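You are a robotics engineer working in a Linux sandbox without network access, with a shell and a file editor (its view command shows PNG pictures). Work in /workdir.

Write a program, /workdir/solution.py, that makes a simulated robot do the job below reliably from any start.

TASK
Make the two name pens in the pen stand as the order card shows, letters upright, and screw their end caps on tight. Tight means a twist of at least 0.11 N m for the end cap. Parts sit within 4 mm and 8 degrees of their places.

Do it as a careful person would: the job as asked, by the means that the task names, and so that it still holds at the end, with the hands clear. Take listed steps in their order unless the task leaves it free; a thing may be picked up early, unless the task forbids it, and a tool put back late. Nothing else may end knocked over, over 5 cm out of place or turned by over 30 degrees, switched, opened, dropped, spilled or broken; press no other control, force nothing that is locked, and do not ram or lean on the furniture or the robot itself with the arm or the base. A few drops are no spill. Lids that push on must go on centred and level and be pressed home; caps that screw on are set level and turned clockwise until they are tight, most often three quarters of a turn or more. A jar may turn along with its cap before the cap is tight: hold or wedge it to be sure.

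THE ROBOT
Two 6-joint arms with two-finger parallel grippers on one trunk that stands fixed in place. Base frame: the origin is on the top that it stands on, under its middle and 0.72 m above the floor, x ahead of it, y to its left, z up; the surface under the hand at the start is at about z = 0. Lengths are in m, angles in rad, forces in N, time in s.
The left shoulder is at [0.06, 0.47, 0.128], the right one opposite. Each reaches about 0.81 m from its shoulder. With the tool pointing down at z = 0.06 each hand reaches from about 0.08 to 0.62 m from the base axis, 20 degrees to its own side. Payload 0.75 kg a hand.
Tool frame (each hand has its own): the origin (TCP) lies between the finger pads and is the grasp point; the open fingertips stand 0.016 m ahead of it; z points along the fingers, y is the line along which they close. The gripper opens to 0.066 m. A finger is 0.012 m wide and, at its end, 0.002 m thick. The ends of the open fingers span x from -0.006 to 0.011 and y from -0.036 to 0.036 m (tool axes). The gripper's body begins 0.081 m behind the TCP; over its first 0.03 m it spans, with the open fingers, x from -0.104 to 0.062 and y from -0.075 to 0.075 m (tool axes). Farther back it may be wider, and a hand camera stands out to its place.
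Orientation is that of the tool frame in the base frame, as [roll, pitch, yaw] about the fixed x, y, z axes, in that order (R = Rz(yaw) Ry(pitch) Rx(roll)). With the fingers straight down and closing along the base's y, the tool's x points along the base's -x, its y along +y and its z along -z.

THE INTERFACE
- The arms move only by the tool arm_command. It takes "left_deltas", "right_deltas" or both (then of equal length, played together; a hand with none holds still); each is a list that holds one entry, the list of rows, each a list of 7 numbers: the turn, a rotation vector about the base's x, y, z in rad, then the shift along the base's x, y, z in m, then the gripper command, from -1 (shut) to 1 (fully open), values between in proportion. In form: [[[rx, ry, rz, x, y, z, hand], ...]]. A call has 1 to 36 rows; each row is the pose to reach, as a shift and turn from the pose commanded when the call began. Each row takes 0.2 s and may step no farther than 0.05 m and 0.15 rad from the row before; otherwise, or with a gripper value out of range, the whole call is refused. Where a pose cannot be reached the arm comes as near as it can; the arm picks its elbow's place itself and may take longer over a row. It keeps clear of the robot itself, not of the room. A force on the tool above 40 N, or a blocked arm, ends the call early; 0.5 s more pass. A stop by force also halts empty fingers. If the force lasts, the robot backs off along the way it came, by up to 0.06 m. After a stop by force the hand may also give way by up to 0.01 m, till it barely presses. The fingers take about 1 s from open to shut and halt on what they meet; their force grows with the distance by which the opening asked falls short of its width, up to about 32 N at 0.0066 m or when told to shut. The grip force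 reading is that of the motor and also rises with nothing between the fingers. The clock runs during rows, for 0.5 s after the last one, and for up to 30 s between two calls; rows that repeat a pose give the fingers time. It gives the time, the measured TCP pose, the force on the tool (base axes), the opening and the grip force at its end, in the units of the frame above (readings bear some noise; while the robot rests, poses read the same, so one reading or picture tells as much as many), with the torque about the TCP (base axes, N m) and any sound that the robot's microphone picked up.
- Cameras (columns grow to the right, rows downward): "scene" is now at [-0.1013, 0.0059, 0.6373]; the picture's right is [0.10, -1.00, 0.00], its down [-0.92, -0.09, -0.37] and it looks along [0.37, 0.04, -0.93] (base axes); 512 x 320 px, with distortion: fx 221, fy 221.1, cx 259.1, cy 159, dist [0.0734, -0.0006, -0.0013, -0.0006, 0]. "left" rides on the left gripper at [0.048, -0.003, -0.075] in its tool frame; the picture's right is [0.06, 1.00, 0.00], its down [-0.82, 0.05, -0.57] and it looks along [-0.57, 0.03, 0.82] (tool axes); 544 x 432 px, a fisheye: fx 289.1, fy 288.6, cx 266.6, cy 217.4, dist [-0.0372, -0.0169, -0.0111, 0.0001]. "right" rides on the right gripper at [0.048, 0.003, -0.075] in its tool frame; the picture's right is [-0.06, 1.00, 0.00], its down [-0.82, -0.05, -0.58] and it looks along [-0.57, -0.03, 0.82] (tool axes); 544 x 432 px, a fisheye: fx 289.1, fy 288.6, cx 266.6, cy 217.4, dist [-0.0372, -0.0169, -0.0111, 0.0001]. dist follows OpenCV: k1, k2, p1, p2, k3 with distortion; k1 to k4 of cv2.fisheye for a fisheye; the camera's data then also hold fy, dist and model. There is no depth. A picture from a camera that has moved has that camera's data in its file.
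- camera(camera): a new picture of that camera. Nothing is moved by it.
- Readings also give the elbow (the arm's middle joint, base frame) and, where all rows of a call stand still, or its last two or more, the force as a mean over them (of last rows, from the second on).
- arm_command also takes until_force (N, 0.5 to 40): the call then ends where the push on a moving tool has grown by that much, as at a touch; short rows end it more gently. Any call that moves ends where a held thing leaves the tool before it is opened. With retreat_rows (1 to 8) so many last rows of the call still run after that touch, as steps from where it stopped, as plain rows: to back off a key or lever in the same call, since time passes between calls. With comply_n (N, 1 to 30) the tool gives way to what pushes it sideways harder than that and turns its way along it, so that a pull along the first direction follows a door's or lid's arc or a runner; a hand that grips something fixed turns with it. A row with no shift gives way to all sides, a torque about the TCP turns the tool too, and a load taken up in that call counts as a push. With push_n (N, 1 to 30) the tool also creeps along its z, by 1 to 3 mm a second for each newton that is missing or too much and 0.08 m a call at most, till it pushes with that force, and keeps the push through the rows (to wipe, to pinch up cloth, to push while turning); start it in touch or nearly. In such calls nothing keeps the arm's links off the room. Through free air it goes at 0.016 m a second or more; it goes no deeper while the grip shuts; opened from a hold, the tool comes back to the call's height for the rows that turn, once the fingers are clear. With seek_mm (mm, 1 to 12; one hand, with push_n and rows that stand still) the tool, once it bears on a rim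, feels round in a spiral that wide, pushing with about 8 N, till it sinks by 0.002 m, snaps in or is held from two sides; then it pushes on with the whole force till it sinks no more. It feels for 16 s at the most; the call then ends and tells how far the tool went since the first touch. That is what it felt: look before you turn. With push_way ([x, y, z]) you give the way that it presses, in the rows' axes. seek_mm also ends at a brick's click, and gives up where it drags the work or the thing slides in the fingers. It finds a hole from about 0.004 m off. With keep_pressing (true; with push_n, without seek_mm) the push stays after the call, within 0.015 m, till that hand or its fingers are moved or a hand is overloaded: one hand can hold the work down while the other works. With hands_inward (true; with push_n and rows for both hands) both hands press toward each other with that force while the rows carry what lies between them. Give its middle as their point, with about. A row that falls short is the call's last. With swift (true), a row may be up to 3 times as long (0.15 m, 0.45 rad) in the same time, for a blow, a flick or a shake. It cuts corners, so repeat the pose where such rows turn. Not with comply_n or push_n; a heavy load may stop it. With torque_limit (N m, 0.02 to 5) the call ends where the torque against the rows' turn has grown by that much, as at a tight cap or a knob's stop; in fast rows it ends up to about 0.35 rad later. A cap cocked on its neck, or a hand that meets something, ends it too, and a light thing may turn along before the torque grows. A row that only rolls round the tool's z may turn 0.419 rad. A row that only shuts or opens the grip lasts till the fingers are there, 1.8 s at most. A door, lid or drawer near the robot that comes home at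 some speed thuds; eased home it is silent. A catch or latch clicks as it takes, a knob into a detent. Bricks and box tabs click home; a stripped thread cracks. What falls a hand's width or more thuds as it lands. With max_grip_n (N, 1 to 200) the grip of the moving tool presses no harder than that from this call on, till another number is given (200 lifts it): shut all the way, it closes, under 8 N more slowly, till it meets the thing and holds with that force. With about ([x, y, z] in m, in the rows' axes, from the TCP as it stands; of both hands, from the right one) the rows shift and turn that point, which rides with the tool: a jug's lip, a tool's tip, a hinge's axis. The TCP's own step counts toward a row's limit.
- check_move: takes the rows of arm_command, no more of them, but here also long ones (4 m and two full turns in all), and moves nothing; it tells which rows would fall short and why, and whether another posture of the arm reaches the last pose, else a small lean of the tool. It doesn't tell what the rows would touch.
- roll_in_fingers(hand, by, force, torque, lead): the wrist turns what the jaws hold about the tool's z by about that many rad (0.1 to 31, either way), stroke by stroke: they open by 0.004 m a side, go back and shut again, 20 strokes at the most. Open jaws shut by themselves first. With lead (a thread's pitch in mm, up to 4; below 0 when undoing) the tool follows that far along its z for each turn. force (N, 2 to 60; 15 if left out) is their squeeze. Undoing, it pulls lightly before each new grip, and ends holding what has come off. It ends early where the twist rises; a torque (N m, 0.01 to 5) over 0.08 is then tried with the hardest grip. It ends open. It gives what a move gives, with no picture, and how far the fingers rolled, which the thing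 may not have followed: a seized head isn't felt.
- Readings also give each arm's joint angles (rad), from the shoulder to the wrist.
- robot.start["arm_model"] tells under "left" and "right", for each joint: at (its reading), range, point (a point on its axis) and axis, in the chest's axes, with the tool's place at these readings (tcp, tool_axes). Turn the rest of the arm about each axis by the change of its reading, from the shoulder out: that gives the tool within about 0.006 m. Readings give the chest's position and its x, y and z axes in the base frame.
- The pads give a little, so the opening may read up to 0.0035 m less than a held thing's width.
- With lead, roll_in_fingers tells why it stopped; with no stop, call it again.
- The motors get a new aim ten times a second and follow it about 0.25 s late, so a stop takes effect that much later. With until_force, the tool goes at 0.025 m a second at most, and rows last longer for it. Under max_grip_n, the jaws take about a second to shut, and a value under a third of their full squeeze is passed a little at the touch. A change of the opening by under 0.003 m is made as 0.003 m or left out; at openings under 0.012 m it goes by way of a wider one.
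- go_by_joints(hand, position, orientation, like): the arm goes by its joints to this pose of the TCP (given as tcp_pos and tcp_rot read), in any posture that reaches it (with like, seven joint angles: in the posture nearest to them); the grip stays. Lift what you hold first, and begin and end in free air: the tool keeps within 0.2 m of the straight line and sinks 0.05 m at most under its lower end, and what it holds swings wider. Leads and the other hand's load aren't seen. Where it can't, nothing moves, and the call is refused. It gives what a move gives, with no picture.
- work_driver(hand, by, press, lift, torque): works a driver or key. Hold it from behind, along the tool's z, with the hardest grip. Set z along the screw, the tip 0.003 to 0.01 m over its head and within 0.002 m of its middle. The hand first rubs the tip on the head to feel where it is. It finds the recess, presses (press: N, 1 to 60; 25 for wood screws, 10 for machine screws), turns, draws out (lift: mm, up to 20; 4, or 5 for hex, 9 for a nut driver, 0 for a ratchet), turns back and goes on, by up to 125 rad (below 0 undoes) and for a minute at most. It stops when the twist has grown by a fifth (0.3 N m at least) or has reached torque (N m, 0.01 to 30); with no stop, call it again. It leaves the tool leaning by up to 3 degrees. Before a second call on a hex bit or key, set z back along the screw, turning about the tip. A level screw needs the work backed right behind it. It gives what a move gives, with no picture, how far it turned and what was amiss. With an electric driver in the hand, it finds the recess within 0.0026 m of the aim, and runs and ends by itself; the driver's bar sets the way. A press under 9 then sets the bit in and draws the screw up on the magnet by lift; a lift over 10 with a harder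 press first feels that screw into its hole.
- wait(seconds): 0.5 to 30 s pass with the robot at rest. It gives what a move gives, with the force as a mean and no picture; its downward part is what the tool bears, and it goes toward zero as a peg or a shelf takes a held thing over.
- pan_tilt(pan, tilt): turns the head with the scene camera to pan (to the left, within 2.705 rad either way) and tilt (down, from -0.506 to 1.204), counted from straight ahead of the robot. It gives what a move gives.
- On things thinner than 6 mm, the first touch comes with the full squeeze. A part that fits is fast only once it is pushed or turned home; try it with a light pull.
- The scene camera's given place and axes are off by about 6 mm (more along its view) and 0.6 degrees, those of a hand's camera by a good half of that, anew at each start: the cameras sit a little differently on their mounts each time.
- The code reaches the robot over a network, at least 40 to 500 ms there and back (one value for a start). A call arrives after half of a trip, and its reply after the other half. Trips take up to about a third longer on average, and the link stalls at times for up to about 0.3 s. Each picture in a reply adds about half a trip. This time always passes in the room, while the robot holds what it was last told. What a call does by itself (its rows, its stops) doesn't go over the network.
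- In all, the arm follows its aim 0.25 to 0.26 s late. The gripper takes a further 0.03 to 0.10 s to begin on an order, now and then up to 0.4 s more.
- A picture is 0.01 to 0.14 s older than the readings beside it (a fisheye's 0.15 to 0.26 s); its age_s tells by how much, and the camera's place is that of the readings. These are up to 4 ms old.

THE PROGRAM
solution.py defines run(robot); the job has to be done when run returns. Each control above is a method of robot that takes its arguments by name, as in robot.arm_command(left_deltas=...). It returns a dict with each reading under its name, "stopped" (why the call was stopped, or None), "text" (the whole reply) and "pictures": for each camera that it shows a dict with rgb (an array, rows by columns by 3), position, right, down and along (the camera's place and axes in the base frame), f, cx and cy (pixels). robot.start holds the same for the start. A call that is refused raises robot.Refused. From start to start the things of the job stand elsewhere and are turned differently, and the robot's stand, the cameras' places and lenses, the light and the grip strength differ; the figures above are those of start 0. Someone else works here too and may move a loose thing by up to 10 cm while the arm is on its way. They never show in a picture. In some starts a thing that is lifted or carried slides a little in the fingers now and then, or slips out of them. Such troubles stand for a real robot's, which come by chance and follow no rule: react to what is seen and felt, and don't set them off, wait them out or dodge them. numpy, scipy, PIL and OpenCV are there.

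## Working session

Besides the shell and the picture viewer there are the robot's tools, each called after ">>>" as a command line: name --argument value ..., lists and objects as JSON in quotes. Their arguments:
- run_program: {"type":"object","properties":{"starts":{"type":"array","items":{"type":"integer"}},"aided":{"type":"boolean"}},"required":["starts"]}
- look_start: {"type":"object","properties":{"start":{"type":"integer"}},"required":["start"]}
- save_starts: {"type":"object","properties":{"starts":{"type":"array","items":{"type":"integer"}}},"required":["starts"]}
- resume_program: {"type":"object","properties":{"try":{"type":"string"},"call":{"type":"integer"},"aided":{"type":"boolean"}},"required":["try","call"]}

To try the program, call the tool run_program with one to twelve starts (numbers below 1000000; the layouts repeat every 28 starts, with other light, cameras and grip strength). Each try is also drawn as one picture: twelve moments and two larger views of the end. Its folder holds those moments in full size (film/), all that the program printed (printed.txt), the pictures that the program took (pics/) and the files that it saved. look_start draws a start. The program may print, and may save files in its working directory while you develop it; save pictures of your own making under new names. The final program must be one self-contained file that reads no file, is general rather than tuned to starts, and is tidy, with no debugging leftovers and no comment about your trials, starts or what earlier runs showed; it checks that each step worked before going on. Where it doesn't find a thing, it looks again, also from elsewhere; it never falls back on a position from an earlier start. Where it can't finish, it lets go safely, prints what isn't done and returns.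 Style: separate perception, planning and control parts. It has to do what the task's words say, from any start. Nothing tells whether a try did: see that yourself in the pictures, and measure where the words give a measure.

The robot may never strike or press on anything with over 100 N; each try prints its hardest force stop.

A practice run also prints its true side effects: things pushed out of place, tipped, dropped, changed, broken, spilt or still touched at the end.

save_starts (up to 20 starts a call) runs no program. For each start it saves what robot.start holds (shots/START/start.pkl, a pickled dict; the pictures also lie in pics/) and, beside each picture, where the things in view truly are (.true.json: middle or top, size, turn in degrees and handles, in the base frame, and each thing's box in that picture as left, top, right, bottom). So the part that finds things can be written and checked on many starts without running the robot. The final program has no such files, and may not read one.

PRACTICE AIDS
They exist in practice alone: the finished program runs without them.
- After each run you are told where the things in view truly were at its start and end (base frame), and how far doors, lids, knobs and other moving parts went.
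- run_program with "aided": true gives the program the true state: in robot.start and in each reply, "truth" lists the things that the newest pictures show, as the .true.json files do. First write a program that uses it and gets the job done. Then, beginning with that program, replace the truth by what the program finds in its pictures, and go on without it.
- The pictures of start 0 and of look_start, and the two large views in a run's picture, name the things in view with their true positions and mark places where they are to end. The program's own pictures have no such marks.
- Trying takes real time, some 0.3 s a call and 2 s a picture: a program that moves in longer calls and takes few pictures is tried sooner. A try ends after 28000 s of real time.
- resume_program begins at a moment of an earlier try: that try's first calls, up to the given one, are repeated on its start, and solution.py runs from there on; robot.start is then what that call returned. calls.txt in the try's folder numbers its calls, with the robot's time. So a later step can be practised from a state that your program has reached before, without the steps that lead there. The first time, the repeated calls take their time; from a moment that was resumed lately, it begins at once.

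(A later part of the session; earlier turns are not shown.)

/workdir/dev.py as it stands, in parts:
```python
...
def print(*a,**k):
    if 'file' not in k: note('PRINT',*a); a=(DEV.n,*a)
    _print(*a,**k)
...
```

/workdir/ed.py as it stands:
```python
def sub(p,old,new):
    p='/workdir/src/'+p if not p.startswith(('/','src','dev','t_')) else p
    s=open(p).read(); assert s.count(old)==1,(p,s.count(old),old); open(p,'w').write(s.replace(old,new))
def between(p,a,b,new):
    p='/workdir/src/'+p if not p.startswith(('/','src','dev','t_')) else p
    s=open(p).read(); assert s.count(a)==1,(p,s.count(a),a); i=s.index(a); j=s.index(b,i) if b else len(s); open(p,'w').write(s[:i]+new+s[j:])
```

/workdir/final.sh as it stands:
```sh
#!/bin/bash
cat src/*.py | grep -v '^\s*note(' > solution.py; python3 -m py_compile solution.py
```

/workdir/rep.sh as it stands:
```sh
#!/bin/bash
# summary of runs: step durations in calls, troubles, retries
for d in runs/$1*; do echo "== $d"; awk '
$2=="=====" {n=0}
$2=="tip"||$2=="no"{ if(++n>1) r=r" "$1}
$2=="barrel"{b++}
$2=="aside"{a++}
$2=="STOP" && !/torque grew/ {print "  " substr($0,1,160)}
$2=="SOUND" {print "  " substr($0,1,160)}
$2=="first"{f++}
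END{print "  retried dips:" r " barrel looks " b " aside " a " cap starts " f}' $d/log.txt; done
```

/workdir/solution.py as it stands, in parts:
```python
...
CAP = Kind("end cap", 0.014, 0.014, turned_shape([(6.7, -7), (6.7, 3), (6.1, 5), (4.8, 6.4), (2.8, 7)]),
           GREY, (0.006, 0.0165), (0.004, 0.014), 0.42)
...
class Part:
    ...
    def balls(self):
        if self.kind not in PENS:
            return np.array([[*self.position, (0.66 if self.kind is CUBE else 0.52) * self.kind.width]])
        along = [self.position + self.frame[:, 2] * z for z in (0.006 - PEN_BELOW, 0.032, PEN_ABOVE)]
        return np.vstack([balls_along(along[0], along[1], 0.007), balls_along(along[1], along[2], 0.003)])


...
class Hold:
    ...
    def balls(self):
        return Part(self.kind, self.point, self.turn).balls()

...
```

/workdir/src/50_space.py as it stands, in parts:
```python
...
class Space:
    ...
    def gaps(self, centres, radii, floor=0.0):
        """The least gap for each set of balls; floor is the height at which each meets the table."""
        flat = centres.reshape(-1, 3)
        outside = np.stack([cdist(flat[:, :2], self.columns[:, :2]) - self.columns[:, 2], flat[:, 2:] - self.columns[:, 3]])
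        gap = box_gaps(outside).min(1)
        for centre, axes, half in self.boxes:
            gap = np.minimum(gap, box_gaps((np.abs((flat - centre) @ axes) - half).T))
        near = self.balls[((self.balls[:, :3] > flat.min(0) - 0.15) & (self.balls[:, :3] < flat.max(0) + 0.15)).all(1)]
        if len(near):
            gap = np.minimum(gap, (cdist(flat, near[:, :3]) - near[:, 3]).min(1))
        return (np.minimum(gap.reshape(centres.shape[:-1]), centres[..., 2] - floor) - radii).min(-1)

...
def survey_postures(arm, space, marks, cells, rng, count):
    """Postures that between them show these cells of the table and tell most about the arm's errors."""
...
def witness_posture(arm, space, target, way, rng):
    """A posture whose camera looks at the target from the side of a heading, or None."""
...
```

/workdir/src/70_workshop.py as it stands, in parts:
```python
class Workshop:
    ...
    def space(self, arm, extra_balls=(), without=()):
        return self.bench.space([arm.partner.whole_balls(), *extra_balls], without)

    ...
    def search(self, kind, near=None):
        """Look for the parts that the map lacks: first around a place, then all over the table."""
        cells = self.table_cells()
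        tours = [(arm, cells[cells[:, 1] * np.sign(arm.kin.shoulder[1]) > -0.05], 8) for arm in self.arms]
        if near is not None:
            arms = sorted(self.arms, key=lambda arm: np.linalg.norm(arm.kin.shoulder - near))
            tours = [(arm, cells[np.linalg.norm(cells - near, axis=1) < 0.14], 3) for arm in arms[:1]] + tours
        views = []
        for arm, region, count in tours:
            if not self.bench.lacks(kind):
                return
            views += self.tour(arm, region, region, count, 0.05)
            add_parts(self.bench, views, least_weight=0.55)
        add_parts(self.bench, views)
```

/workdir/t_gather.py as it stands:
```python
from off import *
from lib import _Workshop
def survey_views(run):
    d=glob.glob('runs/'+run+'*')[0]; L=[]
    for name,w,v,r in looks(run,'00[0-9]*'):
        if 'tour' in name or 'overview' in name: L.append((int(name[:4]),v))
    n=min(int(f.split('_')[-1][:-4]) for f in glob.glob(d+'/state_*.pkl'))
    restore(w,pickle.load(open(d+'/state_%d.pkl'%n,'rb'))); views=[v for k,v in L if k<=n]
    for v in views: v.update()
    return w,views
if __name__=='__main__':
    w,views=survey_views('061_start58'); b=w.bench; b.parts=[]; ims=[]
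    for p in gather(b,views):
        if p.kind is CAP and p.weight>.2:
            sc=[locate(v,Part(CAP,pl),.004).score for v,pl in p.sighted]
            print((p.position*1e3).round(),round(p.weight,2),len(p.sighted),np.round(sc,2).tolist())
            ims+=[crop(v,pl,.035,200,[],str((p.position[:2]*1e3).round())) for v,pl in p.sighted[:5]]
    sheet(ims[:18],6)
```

>>> run_program --starts '[67,68,69,70,71,72,73,74,75,86,90,109]'

```text
start 67: the program ran to its end; ended at 1230 s after 872 calls; force stops 0; side effects: none; picture: runs/062_start67/film.png
truly, at the start (base frame, m): teal pen middle [0.157, -0.103, 0.006], turned 167.0 degrees; letter bead middle [0.148, 0.27, 0.008], turned -63.0 degrees; letter bead middle [0.304, 0.3, 0.008], turned 11.0 degrees; letter bead middle [0.292, 0.231, 0.008], turned -148.0 degrees; letter bead middle [0.344, 0.313, 0.008], turned 107.0 degrees; letter bead middle [0.4, 0.414, 0.008], turned 122.0 degrees; letter bead middle [0.102, 0.286, 0.008], turned -37.0 degrees; pink round bead middle [0.375, 0.142, 0.007], turned -60.0 degrees; purple pen middle [0.327, -0.087, 0.006], turned -175.0 degrees; yellow round bead middle [0.032, -0.102, 0.011], turned 0.0 degrees; letter bead middle [0.29, 0.07, 0.008], turned -30.0 degrees; letter bead middle [0.13, 0.102, 0.008], turned 66.0 degrees; letter bead middle [0.336, 0.15, 0.008], turned -120.0 degrees; letter bead middle [0.06, 0.06, 0.008], turned 145.0 degrees; yellow round bead middle [0.218, -0.023, 0.011], turned -105.0 degrees; end cap middle [0.219, -0.272, 0.007], turned -19.0 degrees
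truly, at the end (base frame, m): teal pen middle [0.219, 0.197, 0.099], turned -7.0 degrees; letter bead middle [0.219, 0.198, 0.151], turned 175.0 degrees; letter bead middle [0.219, 0.198, 0.106], turned 86.0 degrees; letter bead middle [0.22, 0.198, 0.136], turned -3.0 degrees; letter bead middle [0.22, 0.198, 0.121], turned -6.0 degrees; letter bead middle [0.22, 0.197, 0.091], turned 173.0 degrees; letter bead middle [0.219, 0.199, 0.166], turned 175.0 degrees; pink round bead middle [0.219, 0.199, 0.181], turned -110.0 degrees; purple pen middle [0.221, 0.106, 0.099], turned -110.0 degrees; yellow round bead middle [0.221, 0.107, 0.177], turned -111.0 degrees; letter bead middle [0.221, 0.107, 0.113], turned 140.0 degrees; letter bead middle [0.221, 0.107, 0.143], turned -35.0 degrees; letter bead middle [0.221, 0.107, 0.128], turned 145.0 degrees; letter bead middle [0.222, 0.107, 0.158], turned -126.0 degrees; yellow round bead middle [0.221, 0.106, 0.095], turned -114.0 degrees; end cap middle [0.222, 0.107, 0.196], turned -25.0 degrees
872 calls 872 t 1229.7 real 1673

start 68: the program ran to its end; ended at 1398 s after 928 calls; force stops 0; side effects: none; picture: runs/062_start68/film.png
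truly, at the start (base frame, m): teal pen middle [0.23, -0.195, 0.006], turned -160.0 degrees; letter bead middle [0.34, 0.145, 0.008], turned -89.0 degrees; letter bead middle [0.268, 0.323, 0.008], turned 79.0 degrees; letter bead middle [0.262, 0.228, 0.008], turned -61.0 degrees; letter bead middle [0.263, 0.37, 0.008], turned 10.0 degrees; letter bead middle [0.39, 0.173, 0.008], turned 150.0 degrees; letter bead middle [0.354, 0.291, 0.008], turned -154.0 degrees; pink round bead middle [0.338, 0.182, 0.007], turned 122.0 degrees; purple pen middle [0.446, -0.171, 0.006], turned 179.0 degrees; yellow round bead middle [0.144, -0.141, 0.011], turned -133.0 degrees; letter bead middle [0.428, 0.149, 0.008], turned 16.0 degrees; letter bead middle [0.399, 0.065, 0.008], turned -48.0 degrees; letter bead middle [0.099, 0.024, 0.008], turned 108.0 degrees; letter bead middle [0.157, 0.071, 0.008], turned 51.0 degrees; yellow round bead middle [0.256, -0.063, 0.011], turned -146.0 degrees; end cap middle [0.222, 0.045, 0.007], turned 158.0 degrees
truly, at the end (base frame, m): teal pen middle [0.272, 0.141, 0.099], turned 172.0 degrees; letter bead middle [0.274, 0.138, 0.151], turned 81.0 degrees; letter bead middle [0.272, 0.141, 0.106], turned -96.0 degrees; letter bead middle [0.273, 0.139, 0.136], turned -8.0 degrees; letter bead middle [0.272, 0.141, 0.121], turned 174.0 degrees; letter bead middle [0.271, 0.142, 0.091], turned 85.0 degrees; letter bead middle [0.274, 0.137, 0.166], turned -99.0 degrees; pink round bead middle [0.274, 0.137, 0.18], turned -98.0 degrees; purple pen middle [0.271, 0.057, 0.099], turned -112.0 degrees; yellow round bead middle [0.27, 0.056, 0.095], turned 106.0 degrees; letter bead middle [0.271, 0.057, 0.113], turned -112.0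 degrees; letter bead middle [0.271, 0.058, 0.143], turned -24.0 degrees; letter bead middle [0.271, 0.057, 0.128], turned -114.0 degrees; letter bead middle [0.271, 0.058, 0.158], turned -24.0 degrees; yellow round bead middle [0.272, 0.058, 0.177], turned 102.0 degrees; end cap middle [0.271, 0.059, 0.196], turned 137.0 degrees
928 calls 928 t 1397.8 real 1816

start 69: the program ran to its end; ended at 1482 s after 887 calls; force stops 0; side effects: none; picture: runs/062_start69/film.png
truly, at the start (base frame, m): teal pen middle [0.297, -0.107, 0.006], turned -174.0 degrees; letter bead middle [0.381, 0.384, 0.008], turned -64.0 degrees; letter bead middle [0.345, 0.032, 0.008], turned 146.0 degrees; letter bead middle [0.369, 0.302, 0.008], turned 11.0 degrees; letter bead middle [0.265, 0.288, 0.008], turned 79.0 degrees; letter bead middle [0.038, 0.195, 0.008], turned -53.0 degrees; letter bead middle [0.113, 0.127, 0.008], turned 151.0 degrees; pink round bead middle [0.162, -0.292, 0.007], turned -90.0 degrees; purple pen middle [0.363, -0.11, 0.006], turned -171.0 degrees; yellow round bead middle [0.463, -0.181, 0.011], turned 100.0 degrees; letter bead middle [0.439, 0.109, 0.008], turned -67.0 degrees; letter bead middle [0.149, 0.302, 0.008], turned 114.0 degrees; letter bead middle [0.197, 0.189, 0.008], turned 88.0 degrees; letter bead middle [0.438, -0.053, 0.008], turned -63.0 degrees; yellow round bead middle [0.178, 0.041, 0.011], turned 144.0 degrees; end cap middle [0.03, -0.188, 0.007], turned 152.0 degrees
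truly, at the end (base frame, m): teal pen middle [0.272, 0.143, 0.099], turned 171.0 degrees; letter bead middle [0.271, 0.142, 0.091], turned 82.0 degrees; letter bead middle [0.271, 0.142, 0.106], turned 171.0 degrees; letter bead middle [0.272, 0.142, 0.121], turned 173.0 degrees; letter bead middle [0.273, 0.142, 0.136], turned -99.0 degrees; letter bead middle [0.273, 0.141, 0.151], turned 170.0 degrees; letter bead middle [0.273, 0.141, 0.166], turned -8.0 degrees; pink round bead middle [0.274, 0.14, 0.181], turned 180.0 degrees; purple pen middle [0.27, 0.057, 0.099], turned -117.0 degrees; yellow round bead middle [0.27, 0.057, 0.095], turned 57.0 degrees; letter bead middle [0.27, 0.057, 0.113], turned -90.0 degrees; letter bead middle [0.27, 0.058, 0.143], turned 92.0 degrees; letter bead middle [0.27, 0.058, 0.128], turned 90.0 degrees; letter bead middle [0.27, 0.058, 0.158], turned 5.0 degrees; yellow round bead middle [0.27, 0.059, 0.177], turned -155.0 degrees; end cap middle [0.269, 0.059, 0.196], turned 3.0 degrees
887 calls 887 t 1482.1 real 1969

start 70: the program ran to its end; ended at 1705 s after 992 calls; force stops 0; side effects: none; picture: runs/062_start70/film.png
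truly, at the start (base frame, m): teal pen middle [0.31, -0.254, 0.006], turned 178.0 degrees; letter bead middle [0.31, 0.178, 0.008], turned 101.0 degrees; letter bead middle [0.361, 0.226, 0.008], turned 16.0 degrees; letter bead middle [0.449, 0.143, 0.008], turned 173.0 degrees; letter bead middle [0.359, 0.036, 0.008], turned -1.0 degrees; letter bead middle [0.288, 0.301, 0.008], turned -105.0 degrees; letter bead middle [0.065, -0.099, 0.008], turned -28.0 degrees; pink round bead middle [0.35, 0.116, 0.007], turned 68.0 degrees; purple pen middle [0.367, -0.307, 0.006], turned 171.0 degrees; yellow round bead middle [0.346, -0.116, 0.011], turned 82.0 degrees; letter bead middle [0.094, 0.021, 0.008], turned -107.0 degrees; letter bead middle [0.403, -0.087, 0.008], turned 67.0 degrees; letter bead middle [0.21, 0.27, 0.008], turned 153.0 degrees; letter bead middle [0.453, 0.079, 0.008], turned -15.0 degrees; yellow round bead middle [0.433, -0.279, 0.011], turned -40.0 degrees; end cap middle [0.084, -0.206, 0.007], turned 39.0 degrees
truly, at the end (base frame, m): teal pen middle [0.271, 0.044, 0.099], turned -56.0 degrees; letter bead middle [0.272, 0.044, 0.091], turned -82.0 degrees; letter bead middle [0.273, 0.042, 0.166], turned -94.0 degrees; pink round bead middle [0.274, 0.042, 0.181], turned 137.0 degrees; purple pen middle [0.273, -0.046, 0.099], turned -146.0 degrees; yellow round bead middle [0.275, -0.047, 0.177], turned -102.0 degrees; letter bead middle [0.272, -0.046, 0.113], turned 148.0 degrees; letter bead middle [0.273, -0.046, 0.128], turned 56.0 degrees; letter bead middle [0.274, -0.047, 0.143], turned -34.0 degrees; letter bead middle [0.275, -0.047, 0.158], turned -124.0 degrees; yellow round bead middle [0.272, -0.046, 0.095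], turned -145.0 degrees; end cap middle [0.274, 0.042, 0.196], turned -27.0 degrees; end cap middle [0.276, -0.047, 0.196], turned 157.0 degrees
141 Trouble with the teal pen: the letter bead is not where it was
991 calls 991 t 1704.5 real 2100

start 71: the program ran to its end; ended at 1199 s after 861 calls; force stops 0; side effects: none; picture: runs/062_start71/film.png
truly, at the start (base frame, m): teal pen middle [0.231, -0.19, 0.006], turned -173.0 degrees; letter bead middle [0.141, 0.09, 0.008], turned -157.0 degrees; letter bead middle [0.354, 0.147, 0.008], turned -111.0 degrees; letter bead middle [0.133, 0.23, 0.008], turned 20.0 degrees; letter bead middle [0.196, 0.274, 0.008], turned 3.0 degrees; letter bead middle [0.286, 0.144, 0.008], turned -160.0 degrees; letter bead middle [0.263, 0.308, 0.008], turned -172.0 degrees; pink round bead middle [0.046, 0.118, 0.007], turned -15.0 degrees; purple pen middle [0.315, -0.105, 0.006], turned 154.0 degrees; yellow round bead middle [0.042, -0.107, 0.011], turned -143.0 degrees; letter bead middle [0.317, 0.098, 0.008], turned 55.0 degrees; letter bead middle [-0.015, 0.079, 0.008], turned 22.0 degrees; letter bead middle [0.249, 0.196, 0.008], turned -163.0 degrees; letter bead middle [0.072, 0.057, 0.008], turned 146.0 degrees; yellow round bead middle [0.07, -0.171, 0.011], turned 137.0 degrees; end cap middle [0.176, -0.162, 0.007], turned 61.0 degrees
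truly, at the end (base frame, m): teal pen middle [0.219, 0.092, 0.099], turned -117.0 degrees; letter bead middle [0.219, 0.091, 0.151], turned 152.0 degrees; letter bead middle [0.219, 0.091, 0.121], turned -117.0 degrees; letter bead middle [0.219, 0.091, 0.136], turned 62.0 degrees; letter bead middle [0.219, 0.093, 0.091], turned -29.0 degrees; letter bead middle [0.219, 0.09, 0.166], turned -117.0 degrees; pink round bead middle [0.219, 0.09, 0.181], turned 22.0 degrees; purple pen middle [0.218, 0.006, 0.099], turned -81.0 degrees; yellow round bead middle [0.216, 0.009, 0.177], turned 99.0 degrees; letter bead middle [0.217, 0.007, 0.113], turned 73.0 degrees; letter bead middle [0.216, 0.008, 0.143], turned 75.0 degrees; letter bead middle [0.217, 0.008, 0.128], turned -15.0 degrees; letter bead middle [0.216, 0.008, 0.158], turned -102.0 degrees; yellow round bead middle [0.218, 0.007, 0.095], turned 8.0 degrees; end cap middle [0.219, 0.089, 0.196], turned 1.0 degrees; end cap middle [0.216, 0.008, 0.196], turned -30.0 degrees
861 calls 861 t 1199.2 real 1713

start 72: the program ran to its end; ended at 1294 s after 897 calls; force stops 0; side effects: none; picture: runs/062_start72/film.png
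truly, at the start (base frame, m): teal pen middle [0.179, -0.185, 0.006], turned 167.0 degrees; letter bead middle [0.067, 0.213, 0.008], turned 120.0 degrees; letter bead middle [0.227, 0.307, 0.008], turned 151.0 degrees; letter bead middle [0.35, 0.359, 0.008], turned 128.0 degrees; letter bead middle [0.264, 0.353, 0.008], turned 135.0 degrees; letter bead middle [0.19, 0.32, 0.008], turned -96.0 degrees; letter bead middle [0.382, 0.153, 0.008], turned 0.0 degrees; pink round bead middle [0.178, -0.363, 0.007], turned 135.0 degrees; purple pen middle [0.354, -0.085, 0.006], turned 142.0 degrees; yellow round bead middle [0.327, -0.388, 0.011], turned -179.0 degrees; letter bead middle [0.131, 0.102, 0.008], turned 24.0 degrees; letter bead middle [0.244, 0.396, 0.008], turned -94.0 degrees; letter bead middle [0.096, 0.041, 0.008], turned 158.0 degrees; letter bead middle [0.366, 0.097, 0.008], turned 33.0 degrees; yellow round bead middle [0.256, -0.139, 0.011], turned 141.0 degrees; end cap middle [0.144, 0.14, 0.007], turned 32.0 degrees
truly, at the end (base frame, m): teal pen middle [0.272, 0.094, 0.099], turned 151.0 degrees; letter bead middle [0.272, 0.094, 0.091], turned -14.0 degrees; letter bead middle [0.272, 0.095, 0.106], turned 78.0 degrees; letter bead middle [0.274, 0.095, 0.121], turned 166.0 degrees; letter bead middle [0.274, 0.094, 0.136], turned 75.0 degrees; letter bead middle [0.274, 0.094, 0.151], turned 75.0 degrees; letter bead middle [0.275, 0.094, 0.166], turned -15.0 degrees; pink round bead middle [0.275, 0.094, 0.181], turned -2.0 degrees; purple pen middle [0.267, 0.006, 0.099], turned 161.0 degrees; yellow round bead middle [0.264, 0.007, 0.177], turned -70.0 degrees; letter bead middle [0.266, 0.006, 0.113], turned 4.0 degrees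; letter bead middle [0.265, 0.006, 0.143], turned -176.0 degrees; letter bead middle [0.266, 0.006, 0.128], turned 94.0 degrees; letter bead middle [0.264, 0.006, 0.158], turned -176.0 degrees; yellow round bead middle [0.268, 0.006, 0.095], turned -103.0 degrees; end cap middle [0.275, 0.094, 0.196], turned -175.0 degrees
159 Trouble with the teal pen: the letter bead is not where it was
897 calls 897 t 1294.2 real 1767

start 73: the program ran to its end; ended at 1303 s after 869 calls; force stops 0; side effects: none; picture: runs/062_start73/film.png
truly, at the start (base frame, m): teal pen middle [0.251, -0.196, 0.006], turned 177.0 degrees; letter bead middle [0.247, 0.17, 0.008], turned 149.0 degrees; letter bead middle [0.241, 0.322, 0.008], turned -18.0 degrees; letter bead middle [0.158, 0.124, 0.008], turned -90.0 degrees; letter bead middle [0.196, -0.059, 0.008], turned 41.0 degrees; letter bead middle [0.354, 0.007, 0.008], turned 137.0 degrees; letter bead middle [0.12, 0.289, 0.008], turned -169.0 degrees; pink round bead middle [0.175, -0.373, 0.007], turned 86.0 degrees; purple pen middle [0.319, -0.269, 0.006], turned -168.0 degrees; yellow round bead middle [0.503, -0.202, 0.011], turned 180.0 degrees; letter bead middle [0.398, 0.242, 0.008], turned -65.0 degrees; letter bead middle [0.417, 0.287, 0.008], turned -139.0 degrees; letter bead middle [0.196, 0.142, 0.008], turned -42.0 degrees; letter bead middle [0.283, 0.267, 0.008], turned 142.0 degrees; yellow round bead middle [0.366, -0.087, 0.011], turned -87.0 degrees; end cap middle [0.136, 0.005, 0.007], turned -82.0 degrees
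truly, at the end (base frame, m): teal pen middle [0.271, 0.095, 0.099], turned -119.0 degrees; letter bead middle [0.272, 0.095, 0.151], turned 151.0 degrees; letter bead middle [0.272, 0.096, 0.106], turned 152.0 degrees; letter bead middle [0.272, 0.095, 0.121], turned 153.0 degrees; letter bead middle [0.272, 0.095, 0.136], turned -119.0 degrees; letter bead middle [0.271, 0.096, 0.091], turned 154.0 degrees; letter bead middle [0.272, 0.095, 0.166], turned -119.0 degrees; pink round bead middle [0.273, 0.095, 0.181], turned -48.0 degrees; purple pen middle [0.272, 0.003, 0.099], turned -76.0 degrees; yellow round bead middle [0.272, 0.001, 0.177], turned 145.0 degrees; letter bead middle [0.272, 0.002, 0.113], turned -93.0 degrees; letter bead middle [0.272, 0.002, 0.128], turned 178.0 degrees; letter bead middle [0.272, 0.002, 0.143], turned -92.0 degrees; letter bead middle [0.272, 0.002, 0.158], turned 88.0 degrees; yellow round bead middle [0.272, 0.003, 0.095], turned -146.0 degrees; end cap middle [0.273, 0.096, 0.196], turned -108.0 degrees
869 calls 869 t 1302.4 real 1701

start 74: the program ran to its end; ended at 1087 s after 844 calls; force stops 0; side effects: none; picture: runs/062_start74/film.png
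truly, at the start (base frame, m): teal pen middle [0.308, -0.385, 0.006], turned -172.0 degrees; letter bead middle [0.395, -0.043, 0.008], turned 110.0 degrees; letter bead middle [0.278, 0.146, 0.008], turned 88.0 degrees; letter bead middle [0.225, 0.109, 0.008], turned -167.0 degrees; letter bead middle [0.431, 0.222, 0.008], turned 108.0 degrees; letter bead middle [0.431, 0.07, 0.008], turned 70.0 degrees; letter bead middle [0.355, 0.244, 0.008], turned -53.0 degrees; pink round bead middle [0.249, -0.557, 0.007], turned -147.0 degrees; purple pen middle [0.405, -0.353, 0.006], turned -148.0 degrees; yellow round bead middle [0.101, -0.083, 0.011], turned 23.0 degrees; letter bead middle [0.322, 0.112, 0.008], turned 127.0 degrees; letter bead middle [0.137, 0.31, 0.008], turned -168.0 degrees; letter bead middle [0.178, 0.086, 0.008], turned -155.0 degrees; letter bead middle [0.364, 0.006, 0.008], turned -86.0 degrees; yellow round bead middle [0.291, -0.242, 0.011], turned 143.0 degrees; end cap middle [0.199, -0.154, 0.007], turned -85.0 degrees
truly, at the end (base frame, m): teal pen middle [0.271, -0.057, 0.099], turned 113.0 degrees; letter bead middle [0.271, -0.057, 0.091], turned 64.0 degrees; letter bead middle [0.27, -0.057, 0.106], turned 154.0 degrees; letter bead middle [0.27, -0.057, 0.121], turned -115.0 degrees; letter bead middle [0.271, -0.057, 0.136], turned 67.0 degrees; letter bead middle [0.271, -0.057, 0.151], turned -22.0 degrees; letter bead middle [0.271, -0.058, 0.166], turned -22.0 degrees; pink round bead middle [0.271, -0.058, 0.181], turned 89.0 degrees; purple pen middle [0.269, -0.144, 0.099], turned -90.0 degrees; yellow round bead middle [0.269, -0.144, 0.095], turned 177.0 degrees; letter bead middle [0.268, -0.144, 0.113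], turned 151.0 degrees; letter bead middle [0.268, -0.144, 0.143], turned -121.0 degrees; letter bead middle [0.268, -0.144, 0.128], turned -119.0 degrees; letter bead middle [0.268, -0.143, 0.158], turned -32.0 degrees; yellow round bead middle [0.268, -0.143, 0.177], turned 53.0 degrees; end cap middle [0.271, -0.058, 0.196], turned -85.0 degrees
588 Trouble with the teal pen: the letter bead is not where it was
844 calls 844 t 1087.1 real 1529

start 75: the program ran to its end; ended at 1220 s after 963 calls; force stops 0; side effects: none; picture: runs/062_start75/film.png
truly, at the start (base frame, m): teal pen middle [0.322, -0.123, 0.006], turned 179.0 degrees; letter bead middle [0.374, 0.113, 0.008], turned 135.0 degrees; letter bead middle [0.259, 0.325, 0.008], turned -35.0 degrees; letter bead middle [0.473, 0.109, 0.008], turned 48.0 degrees; letter bead middle [0.342, 0.059, 0.008], turned -107.0 degrees; letter bead middle [0.133, 0.093, 0.008], turned 18.0 degrees; letter bead middle [0.165, -0.078, 0.008], turned 112.0 degrees; pink round bead middle [0.181, -0.278, 0.007], turned 83.0 degrees; purple pen middle [0.378, -0.183, 0.006], turned 179.0 degrees; yellow round bead middle [0.469, -0.185, 0.011], turned -146.0 degrees; letter bead middle [0.158, 0.194, 0.008], turned -90.0 degrees; letter bead middle [0.312, 0.298, 0.008], turned 85.0 degrees; letter bead middle [0.388, 0.229, 0.008], turned 12.0 degrees; letter bead middle [0.431, 0.46, 0.008], turned 9.0 degrees; yellow round bead middle [0.243, -0.344, 0.011], turned -108.0 degrees; end cap middle [0.071, -0.22, 0.007], turned 44.0 degrees
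truly, at the end (base frame, m): teal pen middle [0.273, 0.146, 0.099], turned 147.0 degrees; letter bead middle [0.273, 0.146, 0.091], turned 151.0 degrees; letter bead middle [0.273, 0.146, 0.106], turned 154.0 degrees; letter bead middle [0.274, 0.146, 0.136], turned -29.0 degrees; letter bead middle [0.274, 0.146, 0.121], turned -28.0 degrees; letter bead middle [0.275, 0.146, 0.151], turned -122.0 degrees; letter bead middle [0.275, 0.146, 0.166], turned 61.0 degrees; pink round bead middle [0.276, 0.147, 0.181], turned -53.0 degrees; purple pen middle [0.27, 0.057, 0.099], turned -178.0 degrees; yellow round bead middle [0.27, 0.06, 0.177], turned -93.0 degrees; letter bead middle [0.269, 0.058, 0.113], turned -36.0 degrees; letter bead middle [0.27, 0.058, 0.143], turned 57.0 degrees; letter bead middle [0.27, 0.058, 0.128], turned -123.0 degrees; letter bead middle [0.269, 0.059, 0.158], turned -30.0 degrees; yellow round bead middle [0.27, 0.058, 0.095], turned 76.0 degrees; end cap middle [0.27, 0.06, 0.196], turned 86.0 degrees
445 Trouble with the teal pen: the bead does not go onto its rod
963 calls 963 t 1220.1 real 1669

start 86: the program ran to its end; ended at 1120 s after 877 calls; force stops 0; side effects: none; picture: runs/062_start86/film.png
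truly, at the start (base frame, m): teal pen middle [0.302, -0.265, 0.006], turned 180.0 degrees; letter bead middle [0.365, 0.041, 0.008], turned 6.0 degrees; letter bead middle [0.287, 0.193, 0.008], turned -123.0 degrees; letter bead middle [0.274, 0.147, 0.008], turned -139.0 degrees; letter bead middle [0.163, 0.142, 0.008], turned 24.0 degrees; letter bead middle [0.361, 0.081, 0.008], turned 112.0 degrees; letter bead middle [0.38, -0.049, 0.008], turned -133.0 degrees; pink round bead middle [0.123, -0.031, 0.007], turned 83.0 degrees; purple pen middle [0.376, -0.255, 0.006], turned -179.0 degrees; yellow round bead middle [0.435, 0.027, 0.011], turned 15.0 degrees; letter bead middle [0.336, 0.289, 0.008], turned 173.0 degrees; letter bead middle [0.108, 0.288, 0.008], turned -69.0 degrees; letter bead middle [0.405, 0.157, 0.008], turned 41.0 degrees; letter bead middle [0.275, -0.134, 0.008], turned -150.0 degrees; yellow round bead middle [0.448, -0.118, 0.011], turned 35.0 degrees; end cap middle [0.105, -0.269, 0.007], turned 154.0 degrees
truly, at the end (base frame, m): teal pen middle [0.268, 0.044, 0.099], turned 144.0 degrees; letter bead middle [0.266, 0.044, 0.151], turned 73.0 degrees; letter bead middle [0.267, 0.044, 0.106], turned -105.0 degrees; letter bead middle [0.266, 0.044, 0.136], turned -106.0 degrees; letter bead middle [0.267, 0.044, 0.121], turned -107.0 degrees; letter bead middle [0.267, 0.044, 0.091], turned 77.0 degrees; letter bead middle [0.265, 0.044, 0.166], turned 170.0 degrees; pink round bead middle [0.265, 0.043, 0.181], turned 147.0 degrees; purple pen middle [0.272, -0.046, 0.099], turned 103.0 degrees; yellow round bead middle [0.272, -0.046, 0.095], turned -59.0 degrees; letter bead middle [0.272, -0.046, 0.113], turned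 -30.0 degrees; letter bead middle [0.273, -0.047, 0.143], turned 149.0 degrees; letter bead middle [0.273, -0.046, 0.128], turned 52.0 degrees; letter bead middle [0.274, -0.047, 0.158], turned 149.0 degrees; yellow round bead middle [0.274, -0.047, 0.177], turned 76.0 degrees; end cap middle [0.275, -0.048, 0.196], turned -117.0 degrees
877 calls 877 t 1120.3 real 1596

start 90: the program ran to its end; ended at 1259 s after 814 calls; force stops 0; side effects: none; picture: runs/062_start90/film.png
truly, at the start (base frame, m): teal pen middle [0.393, -0.365, 0.006], turned 180.0 degrees; letter bead middle [0.208, 0.013, 0.008], turned 103.0 degrees; letter bead middle [0.384, 0.219, 0.008], turned 19.0 degrees; letter bead middle [0.233, 0.148, 0.008], turned -134.0 degrees; letter bead middle [0.24, 0.188, 0.008], turned -133.0 degrees; letter bead middle [0.159, 0.219, 0.008], turned -114.0 degrees; letter bead middle [0.157, -0.048, 0.008], turned -121.0 degrees; pink round bead middle [0.396, -0.203, 0.007], turned 153.0 degrees; purple pen middle [0.348, -0.269, 0.006], turned -173.0 degrees; yellow round bead middle [0.334, -0.064, 0.011], turned 47.0 degrees; letter bead middle [0.381, 0.096, 0.008], turned 1.0 degrees; letter bead middle [0.358, 0.007, 0.008], turned 169.0 degrees; letter bead middle [0.2, 0.073, 0.008], turned -143.0 degrees; letter bead middle [0.407, 0.009, 0.008], turned -81.0 degrees; yellow round bead middle [0.159, -0.322, 0.011], turned 83.0 degrees; end cap middle [0.065, -0.111, 0.007], turned 142.0 degrees
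truly, at the end (base frame, m): teal pen middle [0.269, -0.053, 0.099], turned 107.0 degrees; letter bead middle [0.268, -0.052, 0.151], turned 89.0 degrees; letter bead middle [0.269, -0.052, 0.106], turned 90.0 degrees; letter bead middle [0.268, -0.053, 0.121], turned 90.0 degrees; letter bead middle [0.268, -0.052, 0.136], turned 89.0 degrees; letter bead middle [0.269, -0.053, 0.091], turned -1.0 degrees; letter bead middle [0.268, -0.051, 0.166], turned -91.0 degrees; pink round bead middle [0.268, -0.05, 0.181], turned -165.0 degrees; purple pen middle [0.27, -0.144, 0.099], turned 121.0 degrees; yellow round bead middle [0.269, -0.144, 0.177], turned -75.0 degrees; letter bead middle [0.27, -0.144, 0.113], turned -91.0 degrees; letter bead middle [0.269, -0.144, 0.143], turned -92.0 degrees; letter bead middle [0.269, -0.145, 0.128], turned 178.0 degrees; letter bead middle [0.269, -0.144, 0.158], turned -93.0 degrees; yellow round bead middle [0.269, -0.144, 0.095], turned -137.0 degrees; end cap middle [0.268, -0.05, 0.196], turned -42.0 degrees
814 calls 814 t 1259.0 real 1773

start 109: the program ran to its end; ended at 1298 s after 900 calls; force stops 0; side effects: none; picture: runs/062_start109/film.png
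truly, at the start (base frame, m): teal pen middle [0.305, -0.296, 0.006], turned -177.0 degrees; letter bead middle [0.001, 0.085, 0.008], turned -168.0 degrees; letter bead middle [0.295, 0.326, 0.008], turned -172.0 degrees; letter bead middle [0.407, 0.219, 0.008], turned -82.0 degrees; letter bead middle [0.028, -0.092, 0.008], turned 32.0 degrees; letter bead middle [0.153, 0.22, 0.008], turned 84.0 degrees; letter bead middle [0.235, 0.057, 0.008], turned -128.0 degrees; pink round bead middle [0.283, -0.162, 0.007], turned -101.0 degrees; purple pen middle [0.21, -0.372, 0.006], turned -158.0 degrees; yellow round bead middle [0.151, -0.2, 0.011], turned 105.0 degrees; letter bead middle [0.097, -0.021, 0.008], turned -28.0 degrees; letter bead middle [0.141, 0.122, 0.008], turned 5.0 degrees; letter bead middle [0.278, -0.051, 0.008], turned 88.0 degrees; letter bead middle [0.281, 0.107, 0.008], turned 140.0 degrees; yellow round bead middle [0.215, -0.006, 0.011], turned 28.0 degrees; end cap middle [0.114, -0.25, 0.007], turned -85.0 degrees
truly, at the end (base frame, m): teal pen middle [0.168, -0.006, 0.099], turned -88.0 degrees; letter bead middle [0.168, -0.007, 0.151], turned -115.0 degrees; letter bead middle [0.169, -0.007, 0.106], turned -21.0 degrees; letter bead middle [0.168, -0.006, 0.121], turned -113.0 degrees; letter bead middle [0.168, -0.007, 0.136], turned -115.0 degrees; letter bead middle [0.169, -0.006, 0.091], turned 163.0 degrees; letter bead middle [0.167, -0.007, 0.166], turned -118.0 degrees; pink round bead middle [0.167, -0.007, 0.181], turned 141.0 degrees; purple pen middle [0.169, -0.096, 0.099], turned -80.0 degrees; yellow round bead middle [0.169, -0.096, 0.095], turned -13.0 degrees; letter bead middle [0.168, -0.097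, 0.143], turned 78.0 degrees; letter bead middle [0.168, -0.097, 0.158], turned -8.0 degrees; yellow round bead middle [0.168, -0.098, 0.177], turned -92.0 degrees; end cap middle [0.168, -0.098, 0.196], turned 11.0 degrees; end cap middle [0.166, -0.008, 0.196], turned 152.0 degrees; succulent middle [0.57, 0.53, 0.053], turned -90.0 degrees
900 calls 900 t 1298.0 real 1768
```

```bash
cd /workdir && ./rep.sh 062 | paste - - | cut -c1-150; grep -B44 -A14 "does not go onto" runs/062_start75/log.txt | cut -c1-100; ls runs/062_start75/film | tail -4
```

```text
== runs/062_start109	  retried dips: 735 barrel looks 6 aside 2 cap starts 2
== runs/062_start67	  retried dips: barrel looks 9 aside 1 cap starts 2
== runs/062_start68	  retried dips: 593 barrel looks 8 aside 3 cap starts 2
== runs/062_start69	  retried dips: 566 barrel looks 7 aside 2 cap starts 2
== runs/062_start70	  retried dips: 631 640 650 659 669 680 barrel looks 8 aside 1 cap starts 2
== runs/062_start71	  retried dips: 653 662 671 barrel looks 6 aside 1 cap starts 2
== runs/062_start72	  retried dips: barrel looks 11 aside  cap starts 2
== runs/062_start73	  retried dips: 565 barrel looks 11 aside  cap starts 2
== runs/062_start74	  retried dips: barrel looks 7 aside  cap starts 2
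== runs/062_start75	  retried dips: 354 366 378 395 410 420 433 barrel looks 6 aside 2 cap starts 2
== runs/062_start86	  retried dips: barrel looks 6 aside 2 cap starts 2
== runs/062_start90	  retried dips: barrel looks 6 aside  cap starts 2
310 over [-0.4  0.6  4.9]
311 dip [ 1.1 -0.3 -7.7]
312 low [  0.5  -1.2 -32.4] 0.030000000000000002
315 check [0.6 0.7 0.8 0.8] [0.4 0.3 0.5 0.6] [0. 0. 2. 0.]
319 stack 0.74 0.70 [0.8 6.4 0. ] [-0.3  0.4  0. ]
319 ===== teal pen pink bead t 428
319 plan pink bead right 1.6 [0.181, -0.281, 0.007] True
324 inspect pink bead 0.42 [ 0.4 -0.5  0. ] 0 [0. 0. 1.]
326 inspect pink bead 0.44 [ 0.9 -0.2  0. ] 0 [0. 0. 1.]
333 inspect pink bead 0.34 [ 0.4 -0.   0. ] 0 [0. 0. 1.]
334 grip 0.0152 [ 0.5 -2.1  1.8]
336 hold 0.74 [ 0.1 -0.1  0. ] -0.04
342 hold 0.68 [-0.1 -0.1 -0.1] 0.17
344 tip 0.61 [  1.    6.2 147.5] [ 0.1 -0.1  0. ]
346 over [-0.   0.   3.7]
347 dip [ 0.4  2.3 -0.4]
352 hold 0.68 [-0.2 -0.1 -0.1] 0.11
354 tip 0.61 [ -0.5   5.1 147.5] [-0.   0.2  0. ]
358 over [-0.8  0.4  4.5]
359 dip [-0.1  3.  -0.3]
364 hold 0.67 [-0.2 -0.  -0.1] 0.18
366 tip 0.61 [ -0.4   7.5 147.5] [-0.1  0.2  0. ]
370 over [-0.3 -1.5  5.4]
371 dip [-0.2 -0.1 -0.5]
376 hold 0.67 [-0.2 -0.2 -0.1] 0.15
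378 tip 0.62 [ -0.6   7.9 147.5] [-0.1  0.1  0. ]
387 over [1.  0.4 3.4]
388 dip [ 1.3  1.2 -0.7]
393 hold 0.66 [-0.2 -0.2 -0.1] 0.08
395 tip 0.61 [ -1.8   6.4 147.5] [0. 0. 0.]
402 over [-1.7 -0.5  3.2]
403 dip [-2.1  1.  -2.5]
408 hold 0.71 [-0.4 -0.2 -0.2] 0.22
410 tip 0.60 [ -1.1   8.9 147.5] [0. 0. 0.]
412 over [ 1.1 -1.   5.1]
413 dip [ 1.1  0.  -0.5]
418 hold 0.64 [-0.3 -0.1 -0.1] 0.06
420 tip 0.63 [ -1.4   8.3 147.5] [-0.   0.1  0. ]
425 over [-0.8  0.6  5.2]
426 dip [-0.4  1.8 -0.7]
431 hold 0.72 [-0.4 -0.2 -0.2] 0.14
433 tip 0.60 [ -1.5   7.6 147.5] [0. 0. 0.]
443 over [-1.  -1.9  1.8]
444 dip [-0.6  0.3 -0.9]
445 PRINT Trouble with the teal pen: the bead does not go onto its rod
447 aside [160. -40.   7.]
450 hold 0.75 [-0.4 -0.3 -0.2] 0.12
455 ===== teal pen pink bead t 579
455 plan pink bead left 1.0 [0.158, -0.044, 0.007] True
460 inspect pink bead 0.41 [ 2.7 -0.5  0. ] 0 [0. 0. 1.]
462 inspect pink bead 0.48 [-0.2 -0.3  0. ] 0 [0. 0. 1.]
466 inspect pink bead 0.47 [-0.1  0.   0. ] 0 [0. 0. 1.]
467 grip 0.0160 [ 0.9 -0.2  0.7]
469 hold 0.76 [-0.5  0.2 -0.2] -0.25
475 hold 0.75 [-0.5  0.2 -0.2] -0.24
477 tip 0.68 [ -1.1   9.5 147.5] [-0.1 -0.1  0. ]
478 over [-0.2  0.3  4.6]
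479 dip [ 0.6 -0.9 -7.6]
480 low [  1.   -0.6 -15.5] 0.015000000000000017
08_760s.png
09_894s.png
10_1045s.png
11_1220s.png
```

```bash
cd /workdir && python3 - <<'E'
import glob,re,numpy as np
R=[]
for d in sorted(glob.glob('runs/056*')+glob.glob('runs/06[12]*')):
    cur=None
    for l in open(d+'/log.txt'):
        w=l.split(); x=[float(v) for v in re.findall(r'-?\d+\.\d*',l)]
        if w[1]=='plan': cur=[d[-3:],w[0],w[2],w[4],None,0,[]]; R.append(cur)
        if w[1]=='grip': cur[4]=x
        if w[1]=='tip': cur[5]+=1
        if w[1]=='over': cur[6].append(x[:2])
for kind in ('pink','yellow','letter'):
    Q=[r for r in R if r[2]==kind and r[5]]; y=np.array([abs(r[4][2]) for r in Q]); n=np.array([r[5] for r in Q])
    print(kind,len(Q),[(a,b,int(((y>=a)&(y<b)).sum()),int((n[(y>=a)&(y<b)]>1).sum())) for a,b in ((0,.5),(.5,1),(1,1.5),(1.5,9))])
    for r in Q:
        if r[5]>1: print('  ',r[:6],r[6][0])
E
```

```text
pink 37 [(0, 0.5, 17, 0), (0.5, 1, 10, 0), (1, 1.5, 7, 0), (1.5, 9, 3, 1)]
   ['t75', '319', 'pink', 'right', [0.0152, 0.5, -2.1, 1.8], 8] [-0.0, 0.0]
yellow 73 [(0, 0.5, 44, 3), (0.5, 1, 21, 4), (1, 1.5, 8, 0), (1.5, 9, 0, 0)]
   ['t46', '121', 'yellow', 'right', [0.0221, -0.2, -0.1, 0.3], 4] [-0.0, -0.8]
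   ['t46', '335', 'yellow', 'right', [0.0221, 0.3, -0.7, 0.3], 8] [-0.5, -0.5]
   ['t49', '502', 'yellow', 'right', [0.0239, 1.1, -0.4, 0.3], 2] [-0.0, -0.7]
   ['t52', '712', 'yellow', 'left', [0.0222, 0.1, -0.1, -0.2], 4] [-0.0, 0.2]
   ['t68', '558', 'yellow', 'right', [0.0241, 0.0, -0.5, 0.9], 2] [-0.2, -0.3]
   ['t69', '532', 'yellow', 'right', [0.024, 0.3, -0.6, 0.4], 2] [-0.2, -0.4]
   ['t70', '595', 'yellow', 'right', [0.022, -0.4, -0.5, 0.4], 7] [-0.4, -0.5]
letter 360 [(0, 0.5, 210, 5), (0.5, 1, 118, 4), (1, 1.5, 25, 3), (1.5, 9, 7, 0)]
   ['t43', '157', 'letter', 'L', [0.014, -0.2, 0.3, 1.5], 2] [-0.3, 0.8]
   ['t45', '588', 'letter', 'O', [0.0139, -1.1, -0.4, 1.0], 2] [-0.0, 1.2]
   ['t46', '248', 'letter', 'O', [0.014, 0.3, 0.2, 0.1], 2] [-0.6, 0.6]
   ['t46', '733', 'letter', 'E', [0.0138, 1.4, 0.8, 0.6], 2] [-0.2, 0.4]
   ['t48', '676', 'letter', 'E', [0.0141, 0.0, -0.7, 0.8], 3] [-0.5, 0.8]
   ['t54', '201', 'letter', 'O', [0.0139, 0.7, -1.1, 1.1], 3] [-0.1, 0.6]
   ['t60', '225', 'letter', 'O', [0.0139, -0.3, -0.6, 0.8], 2] [-0.4, 0.2]
   ['t62', '154', 'letter', 'T', [0.014, -2.3, 0.1, 3.1], 3] [0.8, 0.1]
   ['t65', '629', 'letter', 'O', [0.0138, -0.5, 0.0, 1.0], 2] [-0.1, -1.0]
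   ['t66', '265', 'letter', 'S', [0.0139, -0.2, -0.6, 0.5], 2] [-0.3, 0.6]
   ['109', '701', 'letter', 'P', [0.014, 0.1, -1.2, 1.6], 2] [-0.4, 0.3]
   ['t71', '623', 'letter', 'O', [0.014, -2.1, 1.0, 2.6], 4] [0.3, 0.7]
```

```bash
cd /workdir && python3 - <<'E'
from ed import *
sub('70_workshop.py','''            arms = sorted(self.arms, key=lambda arm: np.linalg.norm(arm.kin.shoulder - near))
            tours = [(arm, cells[np.linalg.norm(cells - near, axis=1) < 0.14], 3) for arm in arms[:1]] + tours
''','''            nearest = min(self.arms, key=lambda arm: np.linalg.norm(arm.kin.shoulder - near))
            distances = np.linalg.norm(cells - near, axis=1)
            tours.insert(0, (nearest, cells[distances < max(0.14, distances.min() + 0.05)], 3))
''')
sub('50_space.py','''        near = self.balls[((self.balls[:, :3] > flat.min(0) - 0.15) & (self.balls[:, :3] < flat.max(0) + 0.15)).all(1)]
''','''        low, high = flat.min(0, initial=np.inf) - 0.15, flat.max(0, initial=-np.inf) + 0.15
        near = self.balls[((self.balls[:, :3] > low) & (self.balls[:, :3] < high)).all(1)]
''')
E
cat > t_empty.py <<'E'
from t_gather import *
w,views=survey_views('062_start75'); a=w.arms[0]
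far=np.array([[3.,0,0]]); print(survey_postures(a,w.space(a),far,far,w.rng,3), witness_posture(a,w.space(a),far[0],0.,w.rng))
w.tour=lambda arm,m,c,n,mg:print(arm.side,len(c),n) or []
w.bench.parts.pop(); w.search(CAP,np.array([-.13,.65,0])); w.search(CAP,np.array([.3,-.2,0]))
E
python3 t_empty.py; ./final.sh; sed -n '/^def inspect/,/^def check_hold/p;/^def fetch/,/^def make_room/p;/^def persist/,$p' solution.py; wc solution.py; grep -n "#" solution.py | grep -iv "====\|----" | cut -c1-150
```

```text
0 [] None
0 left 2 3
0 left 129 8
0 right 138 8
0 right 26 3
0 left 129 8
0 right 138 8
def inspect(shop, arm, part, reach, strictness):
    """Settle a part's pose, and read it, in a new picture. Gives the turn by which it lies otherwise than believed."""
    view = arm.look()
    fit = locate(view, part, reach)
    frame = axis_turn(2, wrap(square_heading(fit.frame) - square_heading(part.frame), np.pi / 2)) @ part.frame
    seen, letters = fit.score > strictness * part.kind.least_score, 0
    if part.kind is CUBE:
        frame, letters = orient_cube(view, fit.position, frame)
        seen = letters.max() > 1.3
    if not seen:
        shop.bench.parts.remove(part)
        raise Lost(part.kind, part.position)
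    turn = frame @ part.frame.T
    part.position, part.frame, part.letters = fit.position, frame, letters + part.letters * (turn[2, 2] > 0.5)
    if np.linalg.norm(rotation_vector(turn)) > 0.25:
        raise Trouble(f"the {part.kind.name} lies otherwise than planned for")
    return turn


def pick(shop, arm, part, tool, item=None):
    """Take a part from the table with the tool in about this frame, if it proves to be this entry of the order."""
    shop.park(arm.partner)
    arm.ask_opening(open_width(part.kind))
    hold, up = hold_for(part, tool), way_up(arm, part.position)
    shop.enter(arm, part.position - tool @ hold.point + HOVER * up, tool)
    tool = inspect(shop, arm, part, 0.008, 0.9) @ tool
    arm.glide(part.position - tool @ hold.point + 0.018 * up, tool)
    tool = inspect(shop, arm, part, 0.004, 0.7) @ tool
    if item and part not in shop.bench.offers(item):
        raise Trouble(f"this bead is no {item}")
    with suppress(FellShort):
        arm.glide(part.position - tool @ hold.point + 0.007 * up, tool)
        arm.centre(hold.point, part.position, 0.001, hover=0.006, tries=4)
    with suppress(FellShort):
        arm.dip(hold.point, arm.point(hold.point)[2] - part.position[2])
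        arm.centre(hold.point, part.position, 0.0015, tries=3)
    inspect(shop, arm, part, 0.004, 0.6)
    if np.linalg.norm(arm.point(hold.point) - part.position) > 0.007:
        raise Trouble(f"the fingers do not get round the {part.kind.name}")
    arm.set_opening(0.0)
    tcp, tool = arm.pose()
    place = (part.position - tcp) @ tool
    shop.bench.parts.remove(part)
    if not grips_well(arm, part.kind, ASKEW):
        raise Lost(part.kind, part.position)
    square = axis_turn(2, wrap(heading(tool[:, 1]) - square_heading(part.frame), np.pi / 2) * (part.kind is not PINK))
    arm.hold = Hold(part.kind, place * [1, 0, 1], tool.T @ square @ part.frame, part)
    arm.way_out = tcp + HOVER * up, tool
    arm.leave()
    check_hold(arm, arm.look())


def check_hold(arm, view):
def fetch(shop, pen, item):
    """Get a part of this sort into a hand, held so that it can go onto the pen; gives that arm."""
    for _ in range(4):
        if not shop.bench.offers(item):
            shop.search(kind_of(item))
        plans = [(shop.planner(pen, part).plan(shop.rng), part) for part in shop.bench.offers(item)]
        if not plans:
            raise Trouble(f"no {name_of(item)} is to be found")
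        plan, part = min(plans, key=lambda entry: entry[0].cost)
        if not np.isfinite(plan.cost):
            shop.bench.parts.remove(part)    # it may have been mistaken, so the next attempt searches anew
            raise Trouble(f"no hand can bring the {name_of(item)} to its place")
        pick(shop, plan.arm, part, plan.tool, item)
        if plan.direct and grips_well(plan.arm, part.kind):
            return plan.arm
        set_aside(shop, plan.arm, pen)
    raise Trouble(f"the {name_of(item)} does not come within reach")


def make_room(shop):
def persist(shop, pen, step):
    """Try a step until it works, with a recovery after each failure; tells whether it did."""
    trouble = None
    for _ in range(ATTEMPTS):
        try:
            if trouble or any(arm.hold for arm in shop.arms):
                recover(shop, pen, trouble)
            step()
            return True
        except Trouble as new_trouble:
            trouble = new_trouble
            print(f"Trouble with the {pen.name}: {trouble}")
    with suppress(Trouble):
        recover(shop, pen, None)
    return False


def assemble(shop):
    bench = shop.bench
    bench.order = choose_order(shop.arms, bench)
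    persist(shop, bench.order[0], lambda: make_room(shop))
    for pen in bench.order:
        while pen not in bench.finished and persist(shop, pen, lambda: advance(shop, pen)):
            pass


def run(robot):
    shop = Workshop(robot)
    try:
        shop.survey()
        assemble(shop)
    except Trouble as trouble:
        print(f"Cannot go on: {trouble}")
    for arm in shop.arms:
        with suppress(Trouble):
            shop.park(arm)
    for pen in PENS:
        if pen not in shop.bench.finished:
            print(f"Not done on the {pen.name}:", ", ".join([*map(name_of, missing(shop.bench, pen)), "tightening the cap"]))
  2372  13341 110162 solution.py
21:# Geometry
189:# Perception
328:    lengths: tuple    # least and greatest extents of its patch of colour in a picture
330:    least_score: float    # of a fit that can be believed
339:CAP_TOP = turned_shape([(5.1, 6.6), (2.8, 7.1)])    # the only clear outline on a cap, which mirrors its surroundings
355:# What the order card shows on each pen, from the barrel up; a letter stands for its bead.
370:    on_table: float    # the share of its surroundings that is bare table
531:STAND_BOXES = np.array([[0.023, 0.076, STAND_TOP], [0.035, 0.095, 0.007]])    # half sizes of its block and its foot
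581:FACE_STEP, FACE_RADIUS = 0.0004, 26    # faces are compared as pictures of 53 by 53 steps
589:# Middle lines of the letters' strokes, in mm from the middle of the face, y up.
681:PEN_BELOW, PEN_ABOVE = 0.045, 0.145    # from the middle of the barrel to the nib and to the rod's tip
682:ROD_TOP, ROD_LENGTH = 0.194, 0.109     # of a pen that stands in its hole
690:    letters: np.ndarray = field(default_factory=lambda: np.zeros(len(LETTERS)))    # evidence for each
692:    sighted: list = field(default_factory=list)    # (view, place)
985:FINGERTIPS = np.array([[0.0088, -0.033, 0.016], [0.0088, 0.033, 0.016]])    # their near corners, wide open
1093:# Planning
1096:# Balls (x, y, z, radius in mm, tool frame) that cover a finger and the hand's body.
1152:    balls: np.ndarray      # x, y, z, radius
1153:    columns: np.ndarray    # x, y, radius, top
1154:    boxes: list            # centre, axes, half sizes
1320:HOVER = 0.04                 # how far above a part the hand stops to look
1321:SIDE_STEP = 0.025            # how far to each side of the rod it goes to look at that
1322:PEN_GRIP = 0.014             # from the middle of the barrel up to where it is held
1323:SEATED = 0.047               # height of the middle of the barrel in the stand
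1324:STEADY_POINT = np.array([0.004, 0, 0.009])    # where the barrel lies in the hand that steadies it
1325:STROKE = 1.8                 # the wrist screws a cap from minus to plus this angle
1338:    origin: Part = None    # the part as it lay before
1583:# Control
1627:    FRICTION = np.array([0.003, 0.009, 0.008, 0.004, 0.004, 0.004])    # by which a moving joint trails its command
1634:        self.bias = self.drag = np.zeros(6)    # what sag and friction differ by in the present posture
2125:TIGHT = 0.15    # N m, with a margin over what the task asks
2126:LIFT = 0.035    # by which the shoulder raises the hand clear of a cap
2278:            shop.bench.parts.remove(part)    # it may have been mistaken, so the next attempt searches anew
```

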